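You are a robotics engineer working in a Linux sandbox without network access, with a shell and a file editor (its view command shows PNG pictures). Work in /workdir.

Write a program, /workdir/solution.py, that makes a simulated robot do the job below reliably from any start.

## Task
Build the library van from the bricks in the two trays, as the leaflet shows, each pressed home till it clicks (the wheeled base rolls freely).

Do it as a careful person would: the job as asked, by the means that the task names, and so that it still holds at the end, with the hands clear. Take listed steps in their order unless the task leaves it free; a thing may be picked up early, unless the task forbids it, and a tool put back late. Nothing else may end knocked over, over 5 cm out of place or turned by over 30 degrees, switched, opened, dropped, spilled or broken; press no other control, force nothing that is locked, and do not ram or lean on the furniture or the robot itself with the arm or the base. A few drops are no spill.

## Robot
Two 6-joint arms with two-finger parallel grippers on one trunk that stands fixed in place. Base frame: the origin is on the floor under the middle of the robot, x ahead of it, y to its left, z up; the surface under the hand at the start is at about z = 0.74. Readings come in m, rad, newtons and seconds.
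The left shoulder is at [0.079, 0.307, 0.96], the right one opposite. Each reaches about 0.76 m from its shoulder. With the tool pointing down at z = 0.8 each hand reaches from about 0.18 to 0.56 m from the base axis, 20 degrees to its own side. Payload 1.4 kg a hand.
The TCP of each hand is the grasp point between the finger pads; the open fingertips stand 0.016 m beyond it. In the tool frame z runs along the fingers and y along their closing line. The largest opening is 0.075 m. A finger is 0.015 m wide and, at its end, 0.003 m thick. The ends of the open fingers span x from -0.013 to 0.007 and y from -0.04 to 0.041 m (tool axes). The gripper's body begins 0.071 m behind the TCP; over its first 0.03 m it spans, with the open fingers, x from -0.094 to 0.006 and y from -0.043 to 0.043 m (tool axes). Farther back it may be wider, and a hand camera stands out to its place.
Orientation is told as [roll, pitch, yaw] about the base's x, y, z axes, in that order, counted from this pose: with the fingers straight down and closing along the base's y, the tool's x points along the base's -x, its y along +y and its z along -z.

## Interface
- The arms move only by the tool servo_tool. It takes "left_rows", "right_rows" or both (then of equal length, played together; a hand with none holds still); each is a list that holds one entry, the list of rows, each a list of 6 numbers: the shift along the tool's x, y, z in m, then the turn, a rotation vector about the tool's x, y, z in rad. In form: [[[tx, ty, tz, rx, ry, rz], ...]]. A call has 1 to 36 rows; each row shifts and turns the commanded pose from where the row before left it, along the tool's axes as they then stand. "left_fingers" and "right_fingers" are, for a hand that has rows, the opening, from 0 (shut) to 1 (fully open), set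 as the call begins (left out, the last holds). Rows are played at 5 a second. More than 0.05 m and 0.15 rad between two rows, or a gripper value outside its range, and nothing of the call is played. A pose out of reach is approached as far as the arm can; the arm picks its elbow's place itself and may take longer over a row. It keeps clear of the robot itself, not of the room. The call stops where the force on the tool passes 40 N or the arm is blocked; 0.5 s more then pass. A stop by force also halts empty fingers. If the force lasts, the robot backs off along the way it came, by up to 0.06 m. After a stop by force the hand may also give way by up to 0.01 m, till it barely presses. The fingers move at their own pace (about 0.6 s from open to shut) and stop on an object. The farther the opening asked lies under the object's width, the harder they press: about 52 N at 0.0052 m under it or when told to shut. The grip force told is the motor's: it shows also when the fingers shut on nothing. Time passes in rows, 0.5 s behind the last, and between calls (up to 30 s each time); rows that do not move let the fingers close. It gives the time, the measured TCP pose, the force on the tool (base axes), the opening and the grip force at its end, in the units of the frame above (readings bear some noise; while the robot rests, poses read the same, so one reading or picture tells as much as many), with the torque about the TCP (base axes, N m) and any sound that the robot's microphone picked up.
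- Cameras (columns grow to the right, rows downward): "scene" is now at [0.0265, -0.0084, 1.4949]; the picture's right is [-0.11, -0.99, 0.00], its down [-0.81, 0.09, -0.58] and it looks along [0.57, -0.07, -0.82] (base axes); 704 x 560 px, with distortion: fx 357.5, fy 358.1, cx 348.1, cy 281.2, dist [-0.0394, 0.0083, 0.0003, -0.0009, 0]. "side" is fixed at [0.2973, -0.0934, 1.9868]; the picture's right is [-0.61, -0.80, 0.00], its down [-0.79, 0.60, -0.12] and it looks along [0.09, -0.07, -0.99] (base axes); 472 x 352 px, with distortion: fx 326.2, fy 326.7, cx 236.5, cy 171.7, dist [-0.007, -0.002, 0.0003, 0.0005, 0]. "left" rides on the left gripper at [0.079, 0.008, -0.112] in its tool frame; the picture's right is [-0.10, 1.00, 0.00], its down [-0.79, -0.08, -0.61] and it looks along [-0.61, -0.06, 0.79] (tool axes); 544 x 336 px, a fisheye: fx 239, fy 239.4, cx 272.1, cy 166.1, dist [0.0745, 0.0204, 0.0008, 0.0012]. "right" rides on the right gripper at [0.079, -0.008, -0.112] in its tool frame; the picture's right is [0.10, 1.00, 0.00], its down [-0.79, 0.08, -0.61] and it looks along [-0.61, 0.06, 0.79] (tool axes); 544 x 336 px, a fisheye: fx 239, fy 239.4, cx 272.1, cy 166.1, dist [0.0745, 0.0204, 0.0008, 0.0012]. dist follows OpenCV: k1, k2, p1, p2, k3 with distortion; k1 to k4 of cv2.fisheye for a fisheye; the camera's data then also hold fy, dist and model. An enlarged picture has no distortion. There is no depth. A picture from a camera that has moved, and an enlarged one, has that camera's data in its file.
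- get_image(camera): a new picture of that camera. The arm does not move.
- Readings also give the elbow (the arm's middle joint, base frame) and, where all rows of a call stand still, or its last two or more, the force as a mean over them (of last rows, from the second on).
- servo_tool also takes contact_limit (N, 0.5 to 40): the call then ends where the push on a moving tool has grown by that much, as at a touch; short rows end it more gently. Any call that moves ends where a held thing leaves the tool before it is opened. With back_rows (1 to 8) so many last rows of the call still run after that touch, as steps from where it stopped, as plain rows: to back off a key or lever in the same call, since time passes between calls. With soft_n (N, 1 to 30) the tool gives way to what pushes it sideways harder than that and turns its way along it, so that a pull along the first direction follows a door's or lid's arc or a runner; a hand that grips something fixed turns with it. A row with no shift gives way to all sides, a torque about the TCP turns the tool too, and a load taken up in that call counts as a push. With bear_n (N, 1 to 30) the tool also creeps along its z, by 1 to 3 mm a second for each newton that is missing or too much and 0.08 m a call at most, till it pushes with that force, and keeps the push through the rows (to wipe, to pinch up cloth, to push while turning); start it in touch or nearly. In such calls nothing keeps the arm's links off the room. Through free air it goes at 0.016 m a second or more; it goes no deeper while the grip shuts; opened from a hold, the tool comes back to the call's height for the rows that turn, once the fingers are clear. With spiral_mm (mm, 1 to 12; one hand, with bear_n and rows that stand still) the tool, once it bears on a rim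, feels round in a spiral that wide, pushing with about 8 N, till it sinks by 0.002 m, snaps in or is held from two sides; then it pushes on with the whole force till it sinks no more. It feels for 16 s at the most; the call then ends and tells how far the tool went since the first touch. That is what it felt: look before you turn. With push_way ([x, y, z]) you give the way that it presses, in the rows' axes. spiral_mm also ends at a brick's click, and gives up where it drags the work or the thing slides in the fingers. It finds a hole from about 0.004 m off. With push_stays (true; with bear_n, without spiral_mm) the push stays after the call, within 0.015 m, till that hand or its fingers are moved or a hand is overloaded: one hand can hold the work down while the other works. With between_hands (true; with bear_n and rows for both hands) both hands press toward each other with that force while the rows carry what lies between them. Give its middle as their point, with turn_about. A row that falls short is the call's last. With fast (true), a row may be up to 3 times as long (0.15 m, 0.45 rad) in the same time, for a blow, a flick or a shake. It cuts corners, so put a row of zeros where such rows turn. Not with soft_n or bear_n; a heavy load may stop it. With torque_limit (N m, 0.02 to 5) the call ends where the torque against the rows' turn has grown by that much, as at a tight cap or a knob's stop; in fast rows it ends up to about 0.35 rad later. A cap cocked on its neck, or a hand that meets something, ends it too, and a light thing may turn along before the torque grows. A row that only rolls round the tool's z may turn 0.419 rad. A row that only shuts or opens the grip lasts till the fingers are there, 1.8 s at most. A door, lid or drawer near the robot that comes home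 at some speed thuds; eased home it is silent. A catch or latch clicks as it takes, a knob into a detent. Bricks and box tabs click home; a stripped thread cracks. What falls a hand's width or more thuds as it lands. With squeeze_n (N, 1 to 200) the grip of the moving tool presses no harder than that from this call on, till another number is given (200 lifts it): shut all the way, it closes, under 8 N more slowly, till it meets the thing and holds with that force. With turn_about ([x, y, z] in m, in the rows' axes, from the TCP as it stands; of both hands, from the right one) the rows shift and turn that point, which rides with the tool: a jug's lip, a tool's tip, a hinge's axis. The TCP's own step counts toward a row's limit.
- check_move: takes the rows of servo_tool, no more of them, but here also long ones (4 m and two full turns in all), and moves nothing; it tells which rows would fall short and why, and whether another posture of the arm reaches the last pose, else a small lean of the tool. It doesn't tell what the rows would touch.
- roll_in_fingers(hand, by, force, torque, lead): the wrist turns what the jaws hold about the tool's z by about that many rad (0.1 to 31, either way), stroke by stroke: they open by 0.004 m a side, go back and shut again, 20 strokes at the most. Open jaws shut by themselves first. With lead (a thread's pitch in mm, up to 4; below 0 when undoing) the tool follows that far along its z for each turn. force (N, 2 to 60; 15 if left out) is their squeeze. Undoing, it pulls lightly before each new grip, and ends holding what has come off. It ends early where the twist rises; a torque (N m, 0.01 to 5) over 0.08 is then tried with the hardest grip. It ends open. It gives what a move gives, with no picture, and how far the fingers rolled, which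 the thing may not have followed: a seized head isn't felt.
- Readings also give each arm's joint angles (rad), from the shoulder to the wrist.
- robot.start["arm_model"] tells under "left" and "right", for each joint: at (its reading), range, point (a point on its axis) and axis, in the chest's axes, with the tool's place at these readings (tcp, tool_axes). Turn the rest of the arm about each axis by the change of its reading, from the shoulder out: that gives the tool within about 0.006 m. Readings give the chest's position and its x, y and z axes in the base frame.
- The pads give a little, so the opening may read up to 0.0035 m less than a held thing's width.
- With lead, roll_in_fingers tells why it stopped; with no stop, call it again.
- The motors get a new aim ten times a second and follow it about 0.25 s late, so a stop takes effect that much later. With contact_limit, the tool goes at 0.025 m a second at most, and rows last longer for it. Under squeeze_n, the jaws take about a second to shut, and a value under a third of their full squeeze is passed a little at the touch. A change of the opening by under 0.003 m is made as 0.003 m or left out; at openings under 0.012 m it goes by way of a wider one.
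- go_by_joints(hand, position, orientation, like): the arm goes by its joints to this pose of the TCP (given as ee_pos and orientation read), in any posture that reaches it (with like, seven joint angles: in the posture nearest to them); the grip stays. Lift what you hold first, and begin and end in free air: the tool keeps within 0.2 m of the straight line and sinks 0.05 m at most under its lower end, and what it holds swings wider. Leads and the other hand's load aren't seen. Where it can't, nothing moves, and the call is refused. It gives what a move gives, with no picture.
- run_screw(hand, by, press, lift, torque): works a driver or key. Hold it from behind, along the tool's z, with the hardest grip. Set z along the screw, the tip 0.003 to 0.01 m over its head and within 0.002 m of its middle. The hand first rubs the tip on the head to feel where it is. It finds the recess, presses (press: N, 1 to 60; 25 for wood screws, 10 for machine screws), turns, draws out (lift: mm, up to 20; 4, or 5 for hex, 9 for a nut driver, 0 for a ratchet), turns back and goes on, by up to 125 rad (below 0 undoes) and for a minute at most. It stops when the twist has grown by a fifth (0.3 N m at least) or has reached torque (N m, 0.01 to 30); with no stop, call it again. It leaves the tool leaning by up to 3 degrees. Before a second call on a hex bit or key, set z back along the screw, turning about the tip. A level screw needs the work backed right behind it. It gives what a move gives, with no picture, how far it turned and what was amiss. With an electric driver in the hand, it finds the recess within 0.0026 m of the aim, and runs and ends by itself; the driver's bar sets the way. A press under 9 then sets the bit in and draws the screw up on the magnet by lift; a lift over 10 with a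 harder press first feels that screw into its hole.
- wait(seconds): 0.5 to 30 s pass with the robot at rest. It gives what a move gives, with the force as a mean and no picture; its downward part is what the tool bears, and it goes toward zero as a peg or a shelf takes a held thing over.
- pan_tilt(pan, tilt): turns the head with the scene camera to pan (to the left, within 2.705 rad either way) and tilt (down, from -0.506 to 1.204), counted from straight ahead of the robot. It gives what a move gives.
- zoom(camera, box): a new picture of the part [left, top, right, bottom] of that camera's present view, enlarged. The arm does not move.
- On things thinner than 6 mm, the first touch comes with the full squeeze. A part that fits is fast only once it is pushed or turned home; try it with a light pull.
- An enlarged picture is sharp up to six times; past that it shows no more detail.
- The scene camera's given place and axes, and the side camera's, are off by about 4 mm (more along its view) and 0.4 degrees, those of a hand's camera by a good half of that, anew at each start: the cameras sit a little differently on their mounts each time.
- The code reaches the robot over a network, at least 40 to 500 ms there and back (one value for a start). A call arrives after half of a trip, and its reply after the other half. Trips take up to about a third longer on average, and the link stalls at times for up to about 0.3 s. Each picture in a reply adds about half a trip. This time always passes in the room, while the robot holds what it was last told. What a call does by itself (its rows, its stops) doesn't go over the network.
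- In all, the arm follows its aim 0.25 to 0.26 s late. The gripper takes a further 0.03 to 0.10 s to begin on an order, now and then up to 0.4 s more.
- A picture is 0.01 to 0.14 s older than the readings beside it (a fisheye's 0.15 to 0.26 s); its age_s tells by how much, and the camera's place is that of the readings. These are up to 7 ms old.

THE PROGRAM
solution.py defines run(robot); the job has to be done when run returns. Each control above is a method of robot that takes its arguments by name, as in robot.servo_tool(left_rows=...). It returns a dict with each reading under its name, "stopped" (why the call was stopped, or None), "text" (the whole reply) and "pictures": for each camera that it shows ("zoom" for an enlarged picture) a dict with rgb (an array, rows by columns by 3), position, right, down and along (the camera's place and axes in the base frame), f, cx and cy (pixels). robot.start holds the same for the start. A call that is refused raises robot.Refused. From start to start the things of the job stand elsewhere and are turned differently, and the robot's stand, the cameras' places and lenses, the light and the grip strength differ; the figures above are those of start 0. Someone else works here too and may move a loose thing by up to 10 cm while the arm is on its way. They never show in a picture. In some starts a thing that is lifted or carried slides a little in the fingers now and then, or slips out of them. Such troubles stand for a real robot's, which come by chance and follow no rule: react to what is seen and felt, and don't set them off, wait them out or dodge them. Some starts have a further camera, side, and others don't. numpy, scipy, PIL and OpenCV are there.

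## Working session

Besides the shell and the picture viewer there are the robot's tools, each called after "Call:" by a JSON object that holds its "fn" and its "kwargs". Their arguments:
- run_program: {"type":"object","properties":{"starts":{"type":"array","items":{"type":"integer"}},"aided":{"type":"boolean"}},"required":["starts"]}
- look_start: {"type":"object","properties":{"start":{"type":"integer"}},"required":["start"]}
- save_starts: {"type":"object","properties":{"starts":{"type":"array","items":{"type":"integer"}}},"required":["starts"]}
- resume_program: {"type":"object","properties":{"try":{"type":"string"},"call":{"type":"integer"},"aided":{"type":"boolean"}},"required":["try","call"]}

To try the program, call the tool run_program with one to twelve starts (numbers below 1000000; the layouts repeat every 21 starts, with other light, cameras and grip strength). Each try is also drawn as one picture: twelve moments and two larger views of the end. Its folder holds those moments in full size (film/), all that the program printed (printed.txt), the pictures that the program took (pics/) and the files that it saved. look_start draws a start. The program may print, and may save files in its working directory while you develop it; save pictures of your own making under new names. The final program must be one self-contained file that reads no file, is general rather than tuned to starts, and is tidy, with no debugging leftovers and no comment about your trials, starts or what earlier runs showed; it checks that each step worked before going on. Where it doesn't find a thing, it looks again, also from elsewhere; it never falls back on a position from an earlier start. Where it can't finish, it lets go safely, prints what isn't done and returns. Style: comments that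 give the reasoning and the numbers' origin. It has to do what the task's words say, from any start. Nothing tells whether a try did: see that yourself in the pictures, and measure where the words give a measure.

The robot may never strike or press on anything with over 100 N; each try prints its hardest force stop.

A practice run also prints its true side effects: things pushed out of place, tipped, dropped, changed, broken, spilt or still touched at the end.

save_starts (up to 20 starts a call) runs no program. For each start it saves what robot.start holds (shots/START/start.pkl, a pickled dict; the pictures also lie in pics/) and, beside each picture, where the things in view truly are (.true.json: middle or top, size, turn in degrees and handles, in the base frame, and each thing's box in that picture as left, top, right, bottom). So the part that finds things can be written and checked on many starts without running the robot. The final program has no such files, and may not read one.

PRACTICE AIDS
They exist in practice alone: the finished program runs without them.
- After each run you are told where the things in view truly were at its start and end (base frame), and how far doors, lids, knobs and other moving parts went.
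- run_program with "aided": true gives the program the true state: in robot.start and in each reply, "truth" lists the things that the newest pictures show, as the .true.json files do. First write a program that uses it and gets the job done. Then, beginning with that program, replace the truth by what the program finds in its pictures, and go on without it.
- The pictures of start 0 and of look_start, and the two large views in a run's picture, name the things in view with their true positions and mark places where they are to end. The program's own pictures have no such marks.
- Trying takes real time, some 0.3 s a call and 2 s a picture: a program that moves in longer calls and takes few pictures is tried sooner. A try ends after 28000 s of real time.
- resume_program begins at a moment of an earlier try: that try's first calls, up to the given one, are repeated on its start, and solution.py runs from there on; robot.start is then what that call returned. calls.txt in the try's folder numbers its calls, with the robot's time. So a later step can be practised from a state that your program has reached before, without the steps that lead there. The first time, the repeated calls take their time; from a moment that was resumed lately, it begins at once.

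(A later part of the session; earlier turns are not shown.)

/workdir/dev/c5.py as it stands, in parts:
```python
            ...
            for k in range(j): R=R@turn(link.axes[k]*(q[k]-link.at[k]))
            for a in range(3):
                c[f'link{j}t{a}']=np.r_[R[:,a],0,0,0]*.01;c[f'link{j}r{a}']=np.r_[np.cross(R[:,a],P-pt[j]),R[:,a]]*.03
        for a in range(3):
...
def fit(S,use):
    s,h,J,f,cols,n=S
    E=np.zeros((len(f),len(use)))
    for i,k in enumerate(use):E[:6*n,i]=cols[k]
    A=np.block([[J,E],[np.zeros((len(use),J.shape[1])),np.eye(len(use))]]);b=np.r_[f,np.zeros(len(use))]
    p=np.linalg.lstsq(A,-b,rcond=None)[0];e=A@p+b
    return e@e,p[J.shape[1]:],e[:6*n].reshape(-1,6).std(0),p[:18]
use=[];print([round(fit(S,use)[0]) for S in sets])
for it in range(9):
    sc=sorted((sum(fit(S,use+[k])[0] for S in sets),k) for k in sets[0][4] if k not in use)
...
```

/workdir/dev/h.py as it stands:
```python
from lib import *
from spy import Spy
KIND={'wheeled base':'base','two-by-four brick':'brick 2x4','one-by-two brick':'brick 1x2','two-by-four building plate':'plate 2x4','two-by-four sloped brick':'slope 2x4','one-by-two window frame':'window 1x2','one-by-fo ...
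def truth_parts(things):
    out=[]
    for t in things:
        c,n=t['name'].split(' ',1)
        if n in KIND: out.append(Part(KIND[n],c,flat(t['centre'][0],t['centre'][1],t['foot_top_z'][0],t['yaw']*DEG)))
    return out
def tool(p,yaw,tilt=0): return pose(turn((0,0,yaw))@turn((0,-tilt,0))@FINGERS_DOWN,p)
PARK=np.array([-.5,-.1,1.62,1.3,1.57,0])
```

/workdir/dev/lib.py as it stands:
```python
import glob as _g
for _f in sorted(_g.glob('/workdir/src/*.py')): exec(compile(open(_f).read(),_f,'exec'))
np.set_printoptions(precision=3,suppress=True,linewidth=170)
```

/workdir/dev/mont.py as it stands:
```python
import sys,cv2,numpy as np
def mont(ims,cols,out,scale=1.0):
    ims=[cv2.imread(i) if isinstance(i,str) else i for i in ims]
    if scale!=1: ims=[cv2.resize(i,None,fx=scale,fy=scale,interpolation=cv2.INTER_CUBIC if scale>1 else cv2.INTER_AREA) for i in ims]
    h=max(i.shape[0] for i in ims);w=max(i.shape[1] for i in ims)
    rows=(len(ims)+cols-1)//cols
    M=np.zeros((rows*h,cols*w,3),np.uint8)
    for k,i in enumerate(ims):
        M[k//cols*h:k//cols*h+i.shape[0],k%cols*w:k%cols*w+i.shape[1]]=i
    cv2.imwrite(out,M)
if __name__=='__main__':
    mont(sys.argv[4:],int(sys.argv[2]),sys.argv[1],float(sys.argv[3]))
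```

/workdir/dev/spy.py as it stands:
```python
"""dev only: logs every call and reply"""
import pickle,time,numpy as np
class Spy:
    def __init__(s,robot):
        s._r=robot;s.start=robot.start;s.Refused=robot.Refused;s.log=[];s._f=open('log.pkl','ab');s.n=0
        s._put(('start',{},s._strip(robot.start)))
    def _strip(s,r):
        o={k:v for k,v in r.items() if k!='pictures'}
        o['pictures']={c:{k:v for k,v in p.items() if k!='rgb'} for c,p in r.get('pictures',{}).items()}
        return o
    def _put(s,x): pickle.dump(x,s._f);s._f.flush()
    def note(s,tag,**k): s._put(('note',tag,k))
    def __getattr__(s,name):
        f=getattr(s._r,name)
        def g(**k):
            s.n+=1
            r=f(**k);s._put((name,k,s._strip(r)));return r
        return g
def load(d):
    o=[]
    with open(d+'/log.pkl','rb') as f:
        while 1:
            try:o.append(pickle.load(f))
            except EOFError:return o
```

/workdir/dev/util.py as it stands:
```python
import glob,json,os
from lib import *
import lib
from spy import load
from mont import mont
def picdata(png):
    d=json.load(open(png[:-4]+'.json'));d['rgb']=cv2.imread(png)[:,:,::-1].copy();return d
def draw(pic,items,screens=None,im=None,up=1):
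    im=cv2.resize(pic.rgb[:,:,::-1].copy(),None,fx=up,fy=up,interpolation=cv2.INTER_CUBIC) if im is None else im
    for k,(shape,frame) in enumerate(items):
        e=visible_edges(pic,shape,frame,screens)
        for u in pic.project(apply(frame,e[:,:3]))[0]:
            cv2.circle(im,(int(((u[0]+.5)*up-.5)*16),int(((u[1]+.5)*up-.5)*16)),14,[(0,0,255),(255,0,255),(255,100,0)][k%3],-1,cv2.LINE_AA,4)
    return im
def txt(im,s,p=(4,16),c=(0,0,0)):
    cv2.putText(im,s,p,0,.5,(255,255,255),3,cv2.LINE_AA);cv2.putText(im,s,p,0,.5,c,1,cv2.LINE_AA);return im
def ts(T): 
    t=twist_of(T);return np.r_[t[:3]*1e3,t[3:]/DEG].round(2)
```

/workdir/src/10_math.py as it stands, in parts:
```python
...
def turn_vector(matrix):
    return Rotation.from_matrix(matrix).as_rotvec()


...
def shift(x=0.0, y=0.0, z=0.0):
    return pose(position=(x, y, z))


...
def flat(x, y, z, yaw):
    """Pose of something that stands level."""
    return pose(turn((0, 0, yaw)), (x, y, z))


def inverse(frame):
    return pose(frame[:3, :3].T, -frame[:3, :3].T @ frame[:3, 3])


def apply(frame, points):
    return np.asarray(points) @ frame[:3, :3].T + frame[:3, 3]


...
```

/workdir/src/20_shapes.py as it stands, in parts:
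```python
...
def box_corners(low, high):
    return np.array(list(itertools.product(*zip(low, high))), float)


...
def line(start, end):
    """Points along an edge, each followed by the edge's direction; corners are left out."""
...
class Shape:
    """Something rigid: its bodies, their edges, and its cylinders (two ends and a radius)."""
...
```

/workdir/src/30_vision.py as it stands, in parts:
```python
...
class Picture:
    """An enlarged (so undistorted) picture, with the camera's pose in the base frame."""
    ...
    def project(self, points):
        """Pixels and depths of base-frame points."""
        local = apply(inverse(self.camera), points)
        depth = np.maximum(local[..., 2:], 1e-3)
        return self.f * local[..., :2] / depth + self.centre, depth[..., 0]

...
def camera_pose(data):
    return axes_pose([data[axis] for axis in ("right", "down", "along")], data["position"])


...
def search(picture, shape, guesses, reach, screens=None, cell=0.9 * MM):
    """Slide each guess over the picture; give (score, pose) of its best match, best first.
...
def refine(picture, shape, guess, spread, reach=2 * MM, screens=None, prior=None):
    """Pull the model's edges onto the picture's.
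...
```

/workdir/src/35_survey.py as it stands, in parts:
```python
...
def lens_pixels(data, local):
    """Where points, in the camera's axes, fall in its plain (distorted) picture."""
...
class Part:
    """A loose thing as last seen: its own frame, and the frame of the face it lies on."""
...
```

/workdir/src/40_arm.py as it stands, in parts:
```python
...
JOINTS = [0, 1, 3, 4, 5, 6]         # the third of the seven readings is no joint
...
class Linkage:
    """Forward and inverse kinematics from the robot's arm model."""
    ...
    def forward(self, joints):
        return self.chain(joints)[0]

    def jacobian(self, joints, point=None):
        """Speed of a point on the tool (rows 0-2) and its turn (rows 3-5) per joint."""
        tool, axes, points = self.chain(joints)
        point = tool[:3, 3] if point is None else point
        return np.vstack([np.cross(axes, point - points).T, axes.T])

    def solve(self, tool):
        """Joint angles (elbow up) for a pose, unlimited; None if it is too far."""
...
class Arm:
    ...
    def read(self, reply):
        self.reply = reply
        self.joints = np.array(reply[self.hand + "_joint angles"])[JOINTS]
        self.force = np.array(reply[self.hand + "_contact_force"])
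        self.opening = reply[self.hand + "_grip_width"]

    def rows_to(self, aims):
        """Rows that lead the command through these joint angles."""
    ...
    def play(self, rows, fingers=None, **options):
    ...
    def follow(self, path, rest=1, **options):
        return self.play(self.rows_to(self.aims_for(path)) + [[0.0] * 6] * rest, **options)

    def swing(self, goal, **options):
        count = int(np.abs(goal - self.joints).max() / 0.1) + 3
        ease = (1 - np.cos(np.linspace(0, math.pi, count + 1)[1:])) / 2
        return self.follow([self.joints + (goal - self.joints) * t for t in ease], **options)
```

```bash
cd /workdir && python3 - <<'E'
s=open('dev/c5.py').read()
s=s.replace("        for a in range(3):\n            c[f'wr{a}']","        for j in (0,1,4,5): c[f'piv{j}']=np.r_[np.cross(ax[j],P-T[:3,3]),ax[j]]*.05\n        for a in range(3): c[f'wpiv{a}']=np.r_[np.cross(np.eye(3)[a],P-T[:3,3]),np.eye(3)[a]]*.05\n        for a in range(3):\n            c[f'wr{a}']")
s=s.replace("use=[];print(","for use in (['piv1','piv4'],['wpiv0','wpiv1','wpiv2'],['link0t0','link0t1','link0t2'],['link0t0','link0t1','link0t2','flex1','flex2','flex3'],['link0t0','link0t1','link0t2','wpiv0','wpiv1','wpiv2'],['link0t0','link0t1','link0t2']+[f'sin1_{j}' for j in range(6)]+[f'cos1_{j}' for j in range(6)]):\n  print(use[-3:],[round(fit(S,use)[0]) for S in sets])\n  for S in sets: r=fit(S,use);print('    ',S[:2],r[1].round(2),(r[3][:6]*40).round())\nuse=[];print(").replace("range(9)","range(3)")
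open('dev/c5.py','w').write(s)
E
python3 dev/c5.py
```

```text
0 right outliers [('brick 2x4', '052_zoom.png', 0.61), ('brick 2x4', '077_zoom.png', 0.5)] [[-0.898 -9.887  4.806 -0.196 -0.445 -1.791]
 [-0.959 -9.379  0.887 -0.59   0.63  -1.892]]
['piv1', 'piv4'] [666, 492, 528, 943, 1258]
     (0, 'right') [-0.78  0.53] [ -1.  -2.   9. -21.  -3.  40.]
     (5, 'left') [0.39 0.25] [-40.   8. -14.  35. -54.  -1.]
     (5, 'right') [-0.   -0.14] [ 9.  6.  3. -3. 24. -1.]
     (7, 'left') [0.39 0.34] [-26.  13. -21.  35. -45.  -6.]
     (7, 'right') [ 0.17 -0.17] [ 17.  57. -84.  99.  21.   6.]
['wpiv0', 'wpiv1', 'wpiv2'] [821, 472, 440, 925, 1272]
     (0, 'right') [-0.01 -0.36 -0.11] [  6. -13.  32. -51.  20.  37.]
     (5, 'left') [ 0.49  0.16 -0.29] [-43.   9. -15.  37. -59.   8.]
     (5, 'right') [-0.09 -0.28 -0.2 ] [  6.  17. -10.  10.  15.  -4.]
     (7, 'left') [ 0.32 -0.27 -0.34] [-26.  33. -46.  66. -44.   6.]
     (7, 'right') [ 0.03 -0.05 -0.11] [ 15.  65. -95. 109.  15.   2.]
['link0t0', 'link0t1', 'link0t2'] [260, 221, 381, 205, 952]
     (0, 'right') [-1.46 -0.04  0.45] [ 11.  11. -11. -53.  25.  49.]
     (5, 'left') [ 1.17  0.28 -0.11] [-17.   2.   2.  45. -42.  11.]
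     (5, 'right') [0.57 0.07 0.29] [  7.  -7.  30. -14.  18.  -0.]
     (7, 'left') [ 1.82  0.43 -0.01] [  0.  -6.  32.  22. -28.   4.]
     (7, 'right') [ 0.93  0.03 -0.68] [ 12.  29. -55. 109.  15.   5.]
['flex1', 'flex2', 'flex3'] [246, 143, 313, 185, 688]
     (0, 'right') [-1.52 -0.23  0.33  0.04  0.02  0.99] [ 15.   4. -18. -51.  26.  51.]
     (5, 'left') [ 1.11  0.18 -0.71  0.19  0.01  1.53] [-19. -32.  -6.  61. -41.  12.]
     (5, 'right') [ 0.55  0.29 -0.3   0.12  0.63  0.84] [  2. -33.  -8.  -2.  18.  -4.]
     (7, 'left') [ 1.67  0.29 -0.07  0.07 -0.08  1.  ] [ -4. -12.  24.  33. -27.   1.]
     (7, 'right') [ 1.36  0.02 -4.11  0.96 -2.97  3.61] [  11. -151.   85.  180.   15.    3.]
['wpiv0', 'wpiv1', 'wpiv2'] [255, 185, 272, 147, 872]
     (0, 'right') [-1.41  0.01  0.46 -0.   -0.08  0.1 ] [ 10.  11. -12. -50.  25.  51.]
     (5, 'left') [ 1.4   0.4  -0.08  0.05 -0.3   0.03] [-14.   7.  -0.  53. -49.  15.]
     (5, 'right') [ 0.62  0.07  0.5  -0.07 -0.35  0.04] [ 6.  7. 19. -4. 15.  4.]
     (7, 'left') [ 1.8   0.47 -0.16  0.03 -0.37  0.14] [  1.   3.  17.  42. -29.   1.]
     (7, 'right') [ 1.15  0.06 -0.63  0.03 -0.37  0.17] [ 12.  35. -58. 120.  19.  10.]
['cos1_3', 'cos1_4', 'cos1_5'] [181, 145, 299, 175, 373]
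     (0, 'right') [-1.66 -0.14  0.64 -0.54  0.06 -0.59 -0.21  2.5   0.05 -1.62  0.18  0.23  0.91  0.24  0.24] [ 42.  10.  -9. -59. -23.  46.]
     (5, 'left') [ 1.29  0.16 -0.63 -0.18  0.62 -0.51 -0.72 -0.78  0.   -0.2   0.72  0.79  0.94  0.33 -0.03] [-13. -35.  17.  55. -27.  12.]
     (5, 'right') [ 0.69  0.27  0.22  0.03 -0.36 -0.79 -0.34 -0.6   0.03 -0.12  1.27  1.4   1.46  0.38  0.07] [  5. -27.  52. -32.  30.  -4.]
     (7, 'left') [ 1.55  0.29 -0.12 -0.41 -0.01 -0.12 -0.61  0.68 -0.12  0.53  0.45  0.57  0.75  0.32  0.1 ] [-14. -14.  23.  34. -41.  -1.]
     (7, 'right') [ 0.38  0.18 -0.32 -1.7   1.21 -3.53  1.63 -0.5  -0.05 -1.25  1.13 -0.98  1.92  0.22 -0.01] [ 28.  22. -14.  61.  23.   3.]
[898, 568, 533, 1003, 1275]
[(2105, 'link0t0'), (3158, 'link1t0'), (3228, 'gain0'), (3238, 'sin1_0')] [278, 231, 388, 234, 973]
[(1742, 'sin1_2'), (1750, 'cos2_2'), (1797, 'link0r1'), (1843, 'wpiv1')] [274, 228, 388, 233, 618]
[(1456, 'link0r1'), (1542, 'wpiv1'), (1569, 'wr1'), (1604, 'link1t0')] [266, 207, 232, 181, 571]
(0, 'right') [-1.5  -0.32 -0.25] [0.87 1.27 0.57 0.19 0.25 0.19] [ 10.  17. -14. -43.  25.  48.] [-3.7 -0.3 -0.8 -3.7 -1.2  0.6]
(5, 'left') [ 1.12 -0.17 -0.48] [0.62 0.58 0.41 0.18 0.2  0.11] [-23.  14.  10.  40. -46.  10.] [-3.3 -2.2 -0.6 -1.3 -2.5 -0.6]
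(5, 'right') [ 0.35 -0.09 -0.66] [0.43 0.63 0.38 0.26 0.32 0.14] [ 8. 17. 18. -9. 18.  5.] [-4.4 -1.3 -0.  -0.4 -1.8 -0.3]
(7, 'left') [ 1.45 -0.32 -0.69] [0.65 0.55 0.34 0.15 0.26 0.18] [-13.  24.  19.  29. -28.  -4.] [-3.3 -1.9 -0.3 -0.9 -3.4 -2.1]
(7, 'right') [ 1.15 -2.46 -0.56] [1.34 0.73 0.53 0.35 0.29 0.18] [11. 41. 23. 78. 16.  2.] [-3.8 -2.7  0.6 -1.1 -3.3 -4. ]
```

```bash
cd /workdir && cat > dev/f1.py <<'E'
import sys; sys.path.insert(0,'/workdir/dev')
from util import *
L=load('runs/006_start0');st=L[0][2]
link=Linkage(st,'right')
Z=[l for l in L if l[0]=='zoom']
F=sorted(glob.glob('runs/006_start0/pics/*_zoom.png'))
ims=[]
for i,plane in((-4,'xz'),(-2,'yz')):
    pic=Picture(picdata(F[i]));r=Z[i][2]
    T=link.forward(np.array(r['right_joint angles'])[JOINTS]);print(r['right_grip_width'],apply(inverse(T),pic.eye))
    a,z=np.meshgrid(np.arange(-130,110,.3),np.arange(-170,30,.3))
    P=np.dstack([a,np.full_like(a,22),z] if plane=='xz' else [np.full_like(a,0),a,z])*MM
    im=cv2.remap(pic.rgb[:,:,::-1].copy(),pic.project(apply(T,P))[0].astype(np.float32),None,cv2.INTER_CUBIC)
    im=(255*(im/255.)**.5).astype(np.uint8)
    for v in range(-130,110,10):
        x=int((v+130)/.3);cv2.line(im,(x,0),(x,8),(0,0,255));
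        if v%20==0: txt(im,str(v),(x-8,22))
    for v in range(-170,30,10):
        y=int((v+170)/.3);cv2.line(im,(0,y),(8,y),(0,0,255))
        if v%20==0: txt(im,str(v),(10,y+4))
    for v in range(-130,110,10):
        for w in range(-170,30,10): cv2.circle(im,(int((v+130)/.3),int((w+170)/.3)),1,(0,255,0),-1)
    ims.append(im)
cv2.imwrite('dev/m1.png',np.hstack(ims))
print(st['arm_model']['right']['range'],link.points,link.wrist_in_tool)
E
python3 dev/f1.py
```

```text
Traceback (most recent call last):
  File "/workdir/dev/f1.py", line 10, in <module>
    T=link.forward(np.array(r['right_joint angles'])[JOINTS]);print(r['right_grip_width'],apply(inverse(T),pic.eye))
                            ~^^^^^^^^^^^^^^^^^^^^^^
KeyError: 'right_joint angles'
```

View /workdir/dev/m1.png

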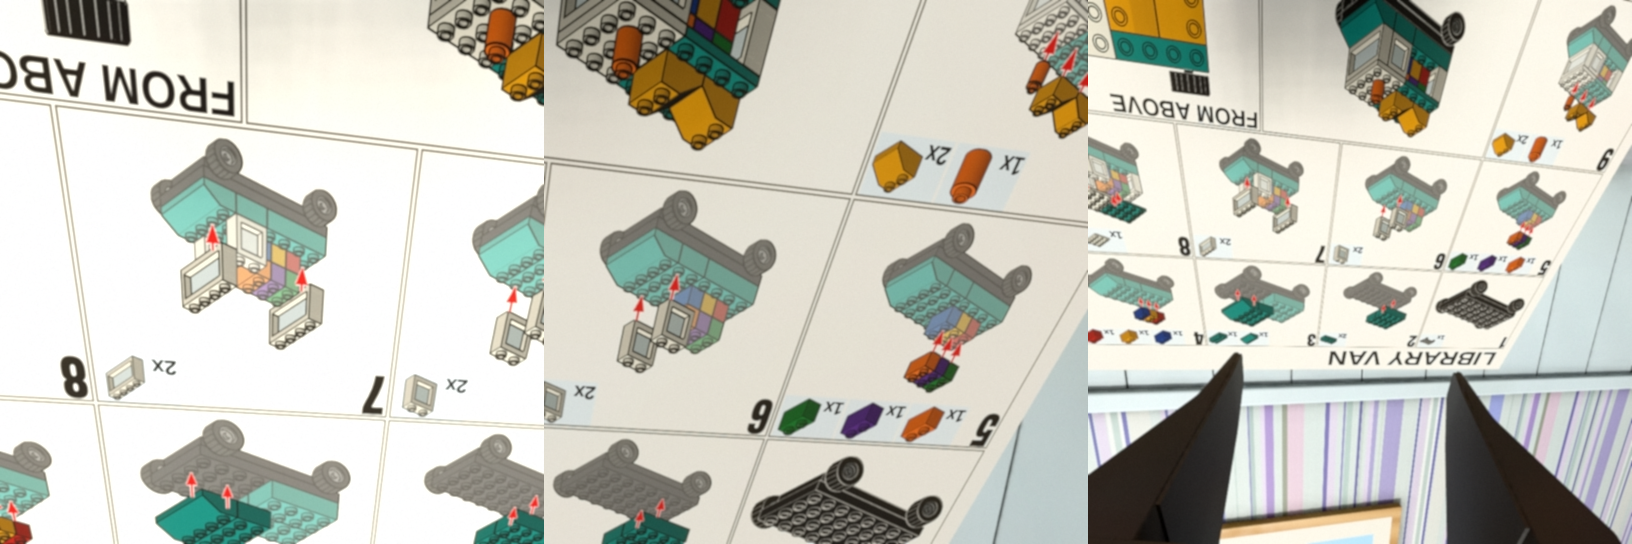

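```bash
cd /workdir && sed -i "s/^Z=.*/Z=[[m for m in L[:k] if m[0]=='servo_tool'][-1] for k,l in enumerate(L) if l[0]=='zoom']/" dev/f1.py && python3 dev/f1.py
```

```text
0.0399 [ 0.022  0.353 -0.081]
0.0399 [-0.354  0.024 -0.076]
[[-2.58309, 3.01942], [-1.53589, 2.05949], [0.0, 0.0], [0.03491, 3.05433], [-1.53589, 1.53589], [0.03491, 3.10669], [-2.05949, 2.05949]] [[ 0.06  -0.3    0.919]
 [ 0.08  -0.297  0.96 ]
 [ 0.101 -0.293  1.223]
 [ 0.349 -0.252  1.242]
 [ 0.388 -0.245  1.168]
 [ 0.349 -0.252  1.133]] [-0.044  0.    -0.166]
```

View /workdir/dev/m1.png

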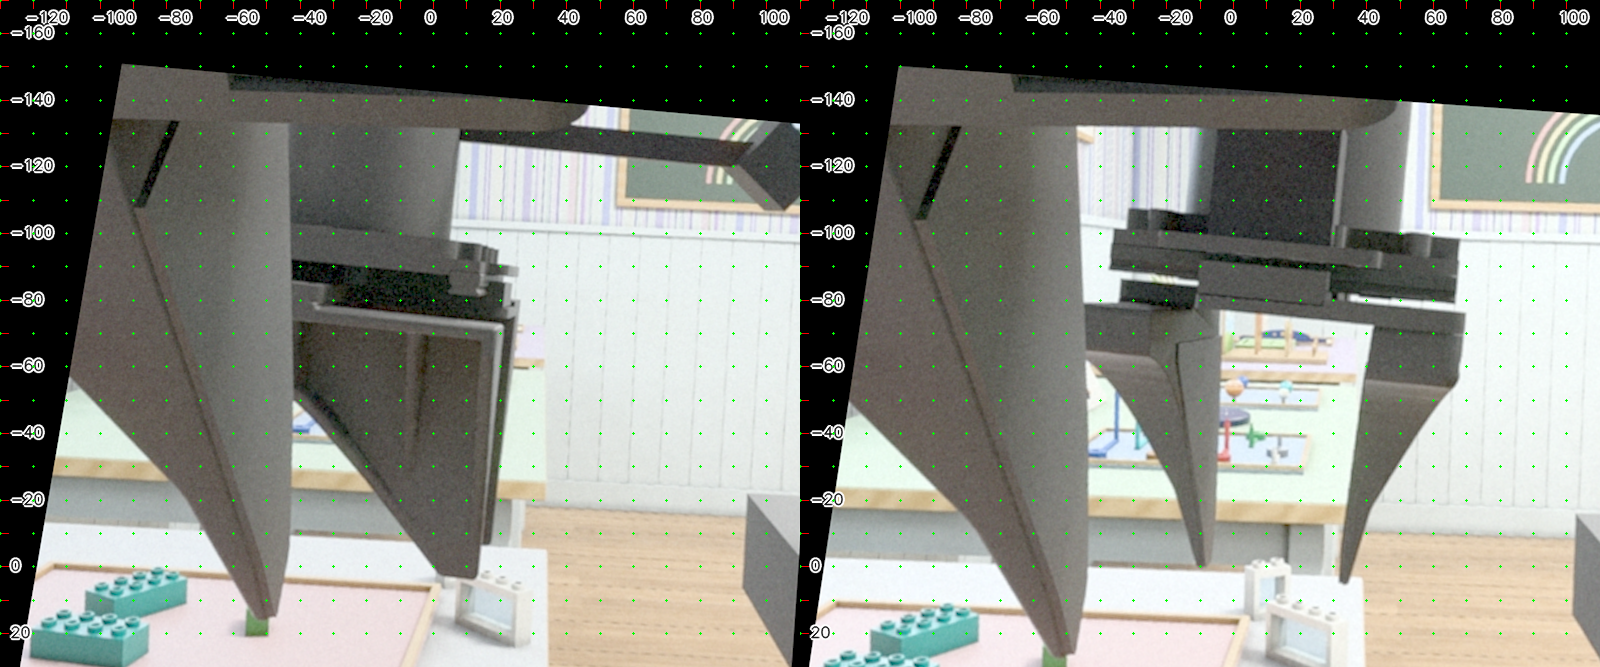

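```bash
cd /workdir && cat > src/25_gripper.py <<'E'

# ---------------------------------------------------------------------------
# The gripper, in the tool's axes
# ---------------------------------------------------------------------------

FULL_OPENING = 0.075
FINGERTIP = 16 * MM
# Sections of a finger in mm: distance behind its tip, thickness, and how far it
# reaches along -x. It ends at x = 6 on the camera's side. Measured with the
# other hand's camera.
FINGER = np.array([(0, 3, 7), (15, 5.5, 21), (28, 10, 33), (55, 26, 58), (87, 26, 88)]) * MM
FINGER_FRONT = 6 * MM
HOUSING = [box_corners((-0.094, -0.052, -0.10), (0.008, 0.052, -0.071)),
           box_corners((-0.078, -0.034, -0.20), (-0.01, 0.034, -0.10)),
           box_corners((-0.01, -0.014, -0.128), (0.07, 0.014, -0.112)),     # the camera's stalk
           box_corners((0.066, -0.026, -0.138), (0.104, 0.026, -0.102))]    # the camera


def finger_sections(opening, side):
    """Four corners for each section: inner front, outer front, outer back, inner back."""
    return np.array([[(x, side * (opening / 2 + y), FINGERTIP - behind)
                      for x, y in ((FINGER_FRONT, 0), (FINGER_FRONT, thick), (-back, thick), (-back, 0))]
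                     for behind, thick, back in FINGER])


def make_fingers(opening):
    hulls, edges = [], []
    for side in (-1, 1):
        sections = finger_sections(opening, side)
        hulls += [np.vstack(pair) for pair in zip(sections, sections[1:])]
        edges += [line(a[corner], b[corner]) for a, b in zip(sections[:2], sections[1:]) for corner in (1, 3)]
        edges += [line(sections[0, 0], sections[0, corner]) for corner in (1, 3)]
    return Shape(hulls, edges)
E
sed -i '/^FULL_OPENING/d' src/40_arm.py
cat > dev/f2.py <<'E'
import sys; sys.path.insert(0,'/workdir/dev')
from util import *
ims=[]
L=load('runs/006_start0');st=L[0][2]
Z=[[m for m in L[:k] if m[0]=='servo_tool'][-1] for k,l in enumerate(L) if l[0]=='zoom']
F=sorted(glob.glob('runs/006_start0/pics/*_zoom.png'))
for i,h in((15,'right'),(-2,'left')):
    link=Linkage(st,h)
    pic=Picture(picdata(F[i]));r=Z[i][2]
    T=link.forward(np.array(r[h+'_joint angles'])[JOINTS]);S=make_fingers(r[h+'_grip_width'])
    ims.append(draw(pic,[(S,T)],up=1.6))
cv2.imwrite('dev/m1.png',np.hstack(ims))
E
python3 dev/f2.py
```

```text
(no output)
```

View /workdir/dev/m1.png

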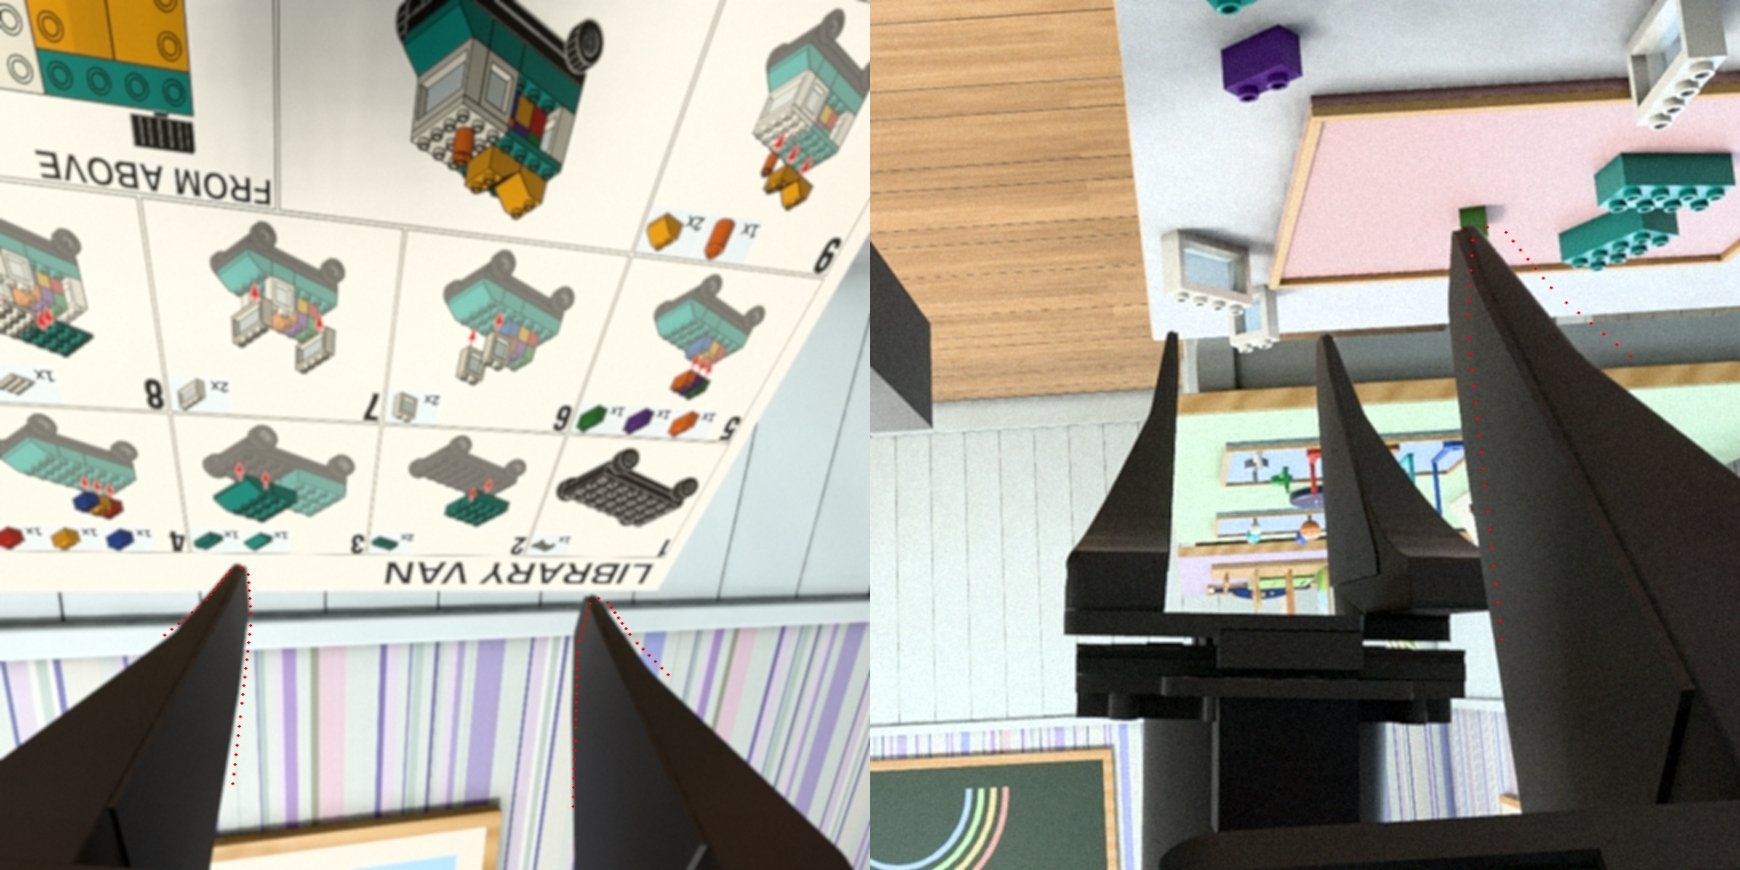

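```bash
cd /workdir && cat > dev/e6.py <<'E'
import sys; sys.path.insert(0,'/workdir/dev')
from h import *
def run(robot):
    robot=Spy(robot)
    h='left';a=Arm(robot,h)
    cam=inverse(a.link.forward(a.joints))@camera_pose(robot.start['pictures'][h])
    p=Part('brick 2x4','teal',flat(.433,.101,.74,-176*DEG))
    q=a.link.solve(tool(p.middle+(0,0,.045),0,0));a.swing(q)
    u,v=lens_pixels(robot.start['pictures'][h],apply(inverse(a.link.forward(a.joints)@cam),p.middle))
    box=[int(u-55),int(v-55),int(u+55),int(v+55)]
    Z=[0.]*6
    for j in range(6):
        e=np.eye(6)[j]
        a.swing(q-e*.03);a.swing(q)
        B=DEAD_BAND[j];st=[0]+[-B/2]*2+[-.003]*int((B+.016)/.003)+[B]+[.003]*int((B+.016)/.003)
        for s in st:
            a.play(a.rows_to([a.aim+e*s])+[Z])
            robot.zoom(camera=h,box=box)
            robot.note('look',j=j,q=a.joints,aim=a.aim,ee=a.reply[h+'_ee_pos'],ori=a.reply[h+'_orientation'])
E
cp dev/e6.py solution.py
```

```text
(no output)
```

Call:
{"fn": "run_program", "kwargs": {"starts": [5]}}

```text
start 5: the program ran to its end; ended at 226 s after 293 calls; force stops 0; side effects: none; picture: runs/008_start5/film.png
truly, at the start (base frame, m): black wheeled base middle [0.598, 0.042, 0.758], turned 13.0 degrees; teal two-by-four brick middle [0.647, -0.069, 0.752], turned 89.0 degrees; teal two-by-four brick middle [0.433, 0.101, 0.752], turned -176.0 degrees; teal two-by-four brick middle [0.354, 0.174, 0.752], turned -143.0 degrees; teal two-by-four sloped brick middle [0.514, -0.344, 0.758], turned 136.0 degrees; red one-by-two brick middle [0.443, 0.153, 0.752], turned 69.0 degrees; yellow one-by-two brick middle [0.549, 0.145, 0.752], turned -168.0 degrees; blue one-by-two brick middle [0.532, 0.246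, 0.758], turned 61.0 degrees; green one-by-two brick middle [0.335, -0.108, 0.752], turned 89.0 degrees; purple one-by-two brick middle [0.62, -0.226, 0.758], turned -164.0 degrees; orange one-by-two brick middle [0.326, 0.576, 0.752], turned 109.0 degrees; white one-by-two window frame middle [0.379, -0.193, 0.767], turned -106.0 degrees; white one-by-two window frame middle [0.399, -0.077, 0.761], turned -111.0 degrees; white one-by-four window frame middle [0.458, 0.001, 0.761], turned -105.0 degrees; white one-by-four window frame middle [0.42, -0.461, 0.761], turned 110.0 degrees; teal two-by-four building plate middle [0.505, 0.412, 0.751], turned -16.0 degrees
truly, at the end (base frame, m): black wheeled base middle [0.598, 0.042, 0.758], turned 13.0 degrees; teal two-by-four brick middle [0.647, -0.069, 0.752], turned 89.0 degrees; teal two-by-four brick middle [0.433, 0.101, 0.752], turned -176.0 degrees; teal two-by-four brick middle [0.354, 0.174, 0.752], turned -143.0 degrees; teal two-by-four sloped brick middle [0.514, -0.344, 0.758], turned 136.0 degrees; red one-by-two brick middle [0.443, 0.153, 0.752], turned 69.0 degrees; yellow one-by-two brick middle [0.549, 0.145, 0.752], turned -168.0 degrees; blue one-by-two brick middle [0.532, 0.246, 0.758], turned 61.0 degrees; green one-by-two brick middle [0.335, -0.108, 0.752], turned 89.0 degrees; purple one-by-two brick middle [0.62, -0.226, 0.758], turned -164.0 degrees; orange one-by-two brick middle [0.326, 0.576, 0.752], turned 109.0 degrees; white one-by-two window frame middle [0.379, -0.193, 0.767], turned -106.0 degrees; white one-by-two window frame middle [0.399, -0.077, 0.761], turned -111.0 degrees; white one-by-four window frame middle [0.458, 0.001, 0.761], turned -105.0 degrees; white one-by-four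 window frame middle [0.42, -0.461, 0.761], turned 110.0 degrees; teal two-by-four building plate middle [0.505, 0.412, 0.751], turned -16.0 degrees
```

```bash
cd /workdir && cat > dev/c6.py <<'E'
import sys; sys.path.insert(0,'/workdir/dev')
from util import *
d='runs/008_start5';L=load(d);st=L[0][2];link=Linkage(st,'left')
F=sorted(glob.glob(d+'/pics/*_zoom.png'));N=[l[2] for l in L if l[0]=='note'];S=SHAPES['brick 2x4']
pic=Picture(picdata(F[0]));g=search(pic,S,[flat(.433,.101,.74+dz,(-176+y)*DEG) for y in(-4,0,4) for dz in(-.01,0,.01)],.03)[0][1]
fr=refine(pic,S,refine(pic,S,g,[.01]*3+[.1]*3,3*MM).frame,[.01]*3+[.1]*3).frame
off=np.array([-20,5,0,45,-42,8])*1e-3
M=inverse(link.forward(N[0]['q']))@pic.camera
P=link.forward(N[0]['q']+off)@M@inverse(pic.camera)@fr
last=None
for f,n in zip(F,N):
    C=link.forward(n['q']+off)@M
    pic=Picture(picdata(f),C);x=refine(pic,S,P,[.005]*3+[.01]*3,4*MM);x=refine(pic,S,x.frame,[.005]*3+[.01]*3,1*MM)
    n['e']=x.frame[:3,3]-P[:3,3];n['r']=turn_vector(x.frame[:3,:3]@P[:3,:3].T);n['J']=link.jacobian(n['q']+off,P[:3,3])
for j in range(6):
    n=[x for x in N if x['j']==j];J=n[0]['J'][:3,j]
    print('joint',j,'lever %.2f'%np.linalg.norm(J))
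    print(' aim ',' '.join('%5.1f'%((x['aim'][j]-n[0]['aim'][j])*1e3) for x in n))
    print(' read',' '.join('%5.1f'%((x['q'][j]-n[0]['q'][j])*1e3) for x in n))
    print(' true',' '.join('%5.1f'%((x['q'][j]-n[0]['q'][j]-(x['e']-n[0]['e'])@J/(J@J))*1e3) for x in n))
    print(' other joints moved',np.ptp([x['q'] for x in n],axis=0)*1e3)
E
python3 dev/c6.py
```

```text
joint 0 lever 0.42
 aim    0.0  -4.0  -8.0 -11.0 -14.0 -17.0 -20.0 -23.0 -26.0 -29.0 -32.0 -24.0 -21.0 -18.0 -15.0 -12.0  -9.0  -6.0  -3.0   0.0
 read   0.0   0.0   0.0   0.0  -2.0  -4.0  -6.0  -6.0  -7.0  -9.0 -14.0 -13.0 -11.0  -9.0  -7.0  -7.0  -4.0  -2.0   1.0   7.0
 true   0.0   0.0   0.6   0.6   0.8   0.8   0.8   0.9  -0.3  -2.4  -7.5  -7.5  -7.5  -7.5  -7.3  -7.3  -3.6  -1.3   2.5   6.8
 other joints moved [21.  2.  7.  5.  3.  7.]
joint 1 lever 0.45
 aim    0.0 -13.0 -26.0 -29.0 -32.0 -35.0 -38.0 -41.0 -44.0 -47.0 -50.0 -53.0 -56.0 -59.0 -62.0 -65.0 -68.0 -42.0 -39.0 -36.0 -33.0 -30.0 -27.0 -24.0 -21.0 -18.0 -15.0 -12.0  -9.0  -6.0  -3.0   0.0
 read   0.0   0.0  -2.0  -2.0  -2.0  -2.0  -2.0  -2.0  -2.0  -2.0  -2.0  -2.0  -2.0  -3.0  -3.0  -9.0 -12.0 -10.0 -10.0 -10.0 -10.0 -10.0 -10.0 -10.0 -10.0 -10.0 -10.0 -10.0  -9.0  -3.0  -2.0  -2.0
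 true   0.0   0.7   0.8   0.5   0.5   1.4   1.4  -0.2   1.3  -0.1  -0.2   2.1   2.3   2.1   2.2  -4.6  -7.3  -8.8  -8.7  -8.7  -8.3  -8.7  -8.7  -8.8  -8.3 -10.3  -9.9  -9.9  -8.8  -3.7  -2.4  -1.9
 other joints moved [ 2. 12. 19.  8.  1.  0.]
joint 2 lever 0.43
 aim    0.0  -7.0 -14.0 -17.0 -20.0 -23.0 -26.0 -29.0 -32.0 -35.0 -38.0 -41.0 -44.0 -30.0 -27.0 -24.0 -21.0 -18.0 -15.0 -12.0  -9.0  -6.0  -3.0   0.0
 read   0.0   0.0   0.0   0.0   0.0  -2.0  -2.0  -2.0  -2.0  -5.0 -11.0 -14.0 -18.0 -18.0 -18.0 -18.0 -18.0 -16.0  -7.0  -7.0  -7.0   7.0  16.0  16.0
 true   0.0  -1.3   0.1   0.1   0.1  -2.0  -1.2  -1.2  -1.2  -4.6 -12.1 -14.8 -17.1 -17.1 -17.3 -16.7 -18.0 -14.9  -7.4  -7.4  -7.4   6.4  15.9  14.7
 other joints moved [ 2. 12. 34. 13.  0.  0.]
joint 3 lever 0.30
 aim    0.0  -4.5  -9.0 -12.0 -15.0 -18.0 -21.0 -24.0 -27.0 -30.0 -33.0 -24.0 -21.0 -18.0 -15.0 -12.0  -9.0  -6.0  -3.0   0.0
 read   0.0   1.0   5.0   3.0   5.0   1.0   3.0   1.0   1.0  -7.0  -7.0  -6.0  -4.0  -6.0  -6.0  -2.0  -4.0   5.0   3.0   3.0
 true   0.0   2.1   4.7   4.7   5.1   4.9   4.8   4.8   5.1  -2.9  -2.9  -2.9  -2.9  -2.9  -2.5  -4.8  -3.8   3.2   3.2   3.2
 other joints moved [ 2.  4.  6. 12.  4.  1.]
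joint 4 lever 0.23
 aim    0.0  -6.8 -13.5 -16.5 -19.5 -22.5 -25.5 -28.5 -31.5 -34.5 -37.5 -40.5 -27.0 -24.0 -21.0 -18.0 -15.0 -12.0  -9.0  -6.0  -3.0   0.0
 read   0.0   0.0  -2.0  -2.0  -2.0  -9.0  -9.0  -9.0 -12.0 -12.0 -19.0 -19.0 -19.0 -19.0 -19.0 -18.0 -18.0 -11.0 -11.0  -5.0  -5.0   0.0
 true   0.0  -0.2  -0.2  -0.2  -0.2  -6.6  -6.6  -6.6 -13.8 -10.2 -17.6 -17.6 -17.7 -21.2 -21.3 -17.3 -17.3 -11.7 -11.7  -6.2  -6.2  -1.1
 other joints moved [ 2.  3.  3.  1. 19.  0.]
joint 5 lever 0.04
 aim    0.0  -6.2 -12.5 -15.5 -18.5 -21.5 -24.5 -27.5 -30.5 -33.5 -36.5 -39.5 -27.0 -24.0 -21.0 -18.0 -15.0 -12.0  -9.0  -6.0  -3.0   0.0
 read   0.0   0.0  -1.0  -1.0  -1.0  -8.0  -8.0  -8.0 -14.0 -15.0 -22.0 -22.0 -22.0 -22.0 -19.0 -17.0 -17.0 -14.0 -10.0  -8.0  -7.0  -3.0
 true   0.0  -0.1   8.9   8.9   8.8   1.6   1.4   1.5  -4.8   8.3 -22.5 -22.6 -13.6 -13.6 -11.0  -9.0  -9.0  -6.0 -11.8  -8.1  -8.0  -4.3
 other joints moved [ 2.  0.  0.  2.  0. 22.]
```

```bash
cd /workdir && cat > dev/e7.py <<'E'
import sys; sys.path.insert(0,'/workdir/dev')
from h import *
def run(robot):
    robot=Spy(robot)
    h='right';a=Arm(robot,h);Z=[0.]*6
    def show(tag):
        r=a.reply;T=a.link.forward(a.joints)
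        robot.note(tag,q=a.joints,aim=a.aim,F=a.force,M=r[h+'_torque'])
        print(tag,'dq',((a.aim-a.joints)*1e3).round(),'F',a.force,'M',r[h+'_torque'],'tool',np.r_[(T[:3,3]-T0[:3,3])*1e3,turn_vector(T[:3,:3]@T0[:3,:3].T)/DEG].round(1),r['stopped'],r['time'])
    for yaw in (0.,1.57):
        T0=tool((.36,0.0,.756),yaw)
        a.swing(a.link.solve(shift(z=.05)@T0),fingers=0)
        a.follow([a.link.solve(shift(z=z)@T0) for z in(.04,.03,.02)]);show('above')
        for z in np.arange(.012,-.05,-.005):
            a.follow([a.link.solve(shift(z=z)@T0)],rest=2);show('z%.3f'%z)
            if a.reply['stopped'] or a.force[2]>32 or a.force[2]<-32: break
        a.follow([a.link.solve(shift(z=z)@T0) for z in(0,.02,.04,.06)]);show('up')
        robot.go_by_joints(hand=h,position=list(T0[:3,3]+(0,0,.05)),orientation=[0,0,yaw]);a.aim=a.link.solve(shift(z=.05)@T0);a.play([Z])
        a.follow([a.link.solve(shift(z=z)@T0) for z in(.04,.03,.015)]);show('above')
        for n in(5,15,30):
            a.play([Z]*10,bear_n=n,push_stays=True);show('bear%d'%n);print(a.reply['text'].split('\n')[0][:300])
        a.play([Z]*10,bear_n=30);show('bear30 free')
        a.play([Z]*3);show('rest')
        a.play([[0,0,-.01,0,0,0]]*5);show('up')
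        robot.go_by_joints(hand=h,position=list(T0[:3,3]+(0,0,.05)),orientation=[0,0,yaw]);a.aim=a.link.solve(shift(z=.05)@T0);a.play([Z])
    print(a.reply['text'])
E
cp dev/e7.py solution.py
```

```text
(no output)
```

Call:
{"fn": "run_program", "kwargs": {"starts": [5]}}

```text
start 5: the program ran to its end; ended at 88 s after 54 calls; force stops 0; side effects: none; picture: runs/009_start5/film.png
truly, at the start (base frame, m): black wheeled base middle [0.598, 0.042, 0.758], turned 13.0 degrees; teal two-by-four brick middle [0.647, -0.069, 0.752], turned 89.0 degrees; teal two-by-four brick middle [0.433, 0.101, 0.752], turned -176.0 degrees; teal two-by-four brick middle [0.354, 0.174, 0.752], turned -143.0 degrees; teal two-by-four sloped brick middle [0.514, -0.344, 0.758], turned 136.0 degrees; red one-by-two brick middle [0.443, 0.153, 0.752], turned 69.0 degrees; yellow one-by-two brick middle [0.549, 0.145, 0.752], turned -168.0 degrees; blue one-by-two brick middle [0.532, 0.246, 0.758], turned 61.0 degrees; green one-by-two brick middle [0.335, -0.108, 0.752], turned 89.0 degrees; purple one-by-two brick middle [0.62, -0.226, 0.758], turned -164.0 degrees; orange one-by-two brick middle [0.326, 0.576, 0.752], turned 109.0 degrees; white one-by-two window frame middle [0.379, -0.193, 0.767], turned -106.0 degrees; white one-by-two window frame middle [0.399, -0.077, 0.761], turned -111.0 degrees; white one-by-four window frame middle [0.458, 0.001, 0.761], turned -105.0 degrees; white one-by-four window frame middle [0.42, -0.461, 0.761], turned 110.0 degrees; teal two-by-four building plate middle [0.505, 0.412, 0.751], turned -16.0 degrees
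truly, at the end (base frame, m): black wheeled base middle [0.598, 0.042, 0.758], turned 13.0 degrees; teal two-by-four brick middle [0.647, -0.069, 0.752], turned 89.0 degrees; teal two-by-four brick middle [0.433, 0.101, 0.752], turned -176.0 degrees; teal two-by-four brick middle [0.354, 0.174, 0.752], turned -143.0 degrees; teal two-by-four sloped brick middle [0.514, -0.344, 0.758], turned 136.0 degrees; red one-by-two brick middle [0.443, 0.153, 0.752], turned 69.0 degrees; yellow one-by-two brick middle [0.549, 0.145, 0.752], turned -168.0 degrees; blue one-by-two brick middle [0.532, 0.246, 0.758], turned 61.0 degrees; green one-by-two brick middle [0.335, -0.108, 0.752], turned 89.0 degrees; purple one-by-two brick middle [0.62, -0.226, 0.758], turned -164.0 degrees; orange one-by-two brick middle [0.326, 0.576, 0.752], turned 109.0 degrees; white one-by-two window frame middle [0.379, -0.193, 0.767], turned -106.0 degrees; white one-by-two window frame middle [0.399, -0.077, 0.761], turned -111.0 degrees; white one-by-four window frame middle [0.458, 0.001, 0.761], turned -105.0 degrees; white one-by-four window frame middle [0.42, -0.461, 0.761], turned 110.0 degrees; teal two-by-four building plate middle [0.505, 0.412, 0.751], turned -16.0 degrees
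0.3 -0. ] None 61.1
z-0.033 dq [ -5.  91.  24. -95.  -8. -11.] F [-4.1 -2.7 17.6] M [0.05, 0.12, -0.02] tool [-1.8 -1.2 -1.4 -0.3  0.3  0.1] None 62.4
z-0.038 dq [  -8.  101.   26. -106.  -11.  -13.] F [-6.6 -2.6 19.8] M [0.16, 0.04, 0.03] tool [-0.8 -1.8 -1.8 -0.4  0.2 -0. ] None 63.7
z-0.043 dq [  -5.  111.   28. -120.  -14.  -13.] F [-5.  -3.8 21.8] M [0.16, 0.0, 0.0] tool [-1.2 -1.7 -1.8 -0.4  0.3 -0. ] None 65.0
z-0.048 dq [  -3.  116.   34. -145.  -14.  -14.] F [-5.8 -3.7 22.2] M [0.19, 0.03, 0.04] tool [-0.9 -1.4 -1.5 -0.7  0.6 -0. ] None 66.4
up dq [ -3. -29.   2.   2.  -9. -11.] F [-0.4 -0.9 -1.7] M [0.04, -0.04, -0.04] tool [ 2.6  5.  63.9  0.9 -0.4  0.2] None 68.3
above dq [ -1.  23.  18. -23.  10.  10.] F [-0.2  0.   2.2] M [0.0, 0.09, 0.05] tool [-0.5  0.9 17.2 -0.2 -0.   0.1] None 71.7
bear5 dq [-3. -8.  4. 24. 10.  8.] F [ 0.6 -1.6  4.8] M [0.01, 0.13, 0.07] tool [-1.   1.7  0.4 -0.1 -0.1  0.1] None 74.4
time: 74.4
bear15 dq [ -3. -11.   4.  28.  -3.   3.] F [-3.7 -2.9 15.6] M [0.04, 0.16, 0.1] tool [ 0.6  0.6 -0.5 -0.6 -0.7 -0.2] None 77.1
time: 77.1
bear30 dq [-11. -34.  32.   3. -20.  -6.] F [-7.4 -3.5 29.4] M [0.21, 0.04, 0.07] tool [-0.5  0.6 -3.1 -2.1 -0.7 -0.3] None 79.8
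time: 79.8
bear30 free dq [-11. -38.  37.   0. -22.  -8.] F [-6.7 -3.  29.8] M [0.23, 0.05, 0.09] tool [-0.2  0.6 -3.6 -2.2 -0.8 -0.4] None 82.5
rest dq [-11. -38.  37.   0. -22.  -8.] F [-7.  -3.  30.6] M [0.25, 0.08, 0.09] tool [-0.2  0.6 -3.6 -2.2 -0.8 -0.4] None 83.9
up dq [-11. -22.  23.   9. -22.  -6.] F [ 0.8  4.5 12.8] M [-0.04, 0.02, 0.02] tool [ 0.2  1.  -0.1 -1.8 -1.2 -0.3] None 85.6
time: 87.5
left_ee_pos: [0.2532, 0.4769, 0.9708]
left_orientation: [0.009, 0.004, 0.006]
left_contact_force: [-0.7, 0.6, -0.1]
left_mean force: [0.12, -0.05, -0.08]
left_torque: [0.02, -0.03, -0.04]
left_grip_width: 0.075
left_grasp_force: 0.1
left_joint angles: [-0.637, 0.091, 0.0, 1.768, 1.283, 1.58, -0.63]
left_elbow: [0.095, 0.3261, 1.2229]
right_ee_pos: [0.3572, -0.0028, 0.7962]
right_orientation: [0.002, 0.019, 1.564]
right_contact_force: [-0.2, 0.0, -1.7]
right_mean force: [-0.82, 0.17, -1.78]
right_torque: [0.01, -0.08, -0.04]
right_grip_width: 0.0
right_grasp_force: 40.4
right_joint angles: [0.859, 0.874, 0.0, 1.318, 0.965, 1.583, -0.707]
right_elbow: [0.2049, -0.132, 1.13]
right joints allow a turn about the tool's z of: [2.793, -1.222]
chest position: [0.0002, 0.0, 0.9598]
chest axes: [[1.0, 0.0, 0.0], [0.0, 1.0, 0.0], [0.0, 0.0, 1.0]]
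head pan, tilt: [0.099, 1.009]
```

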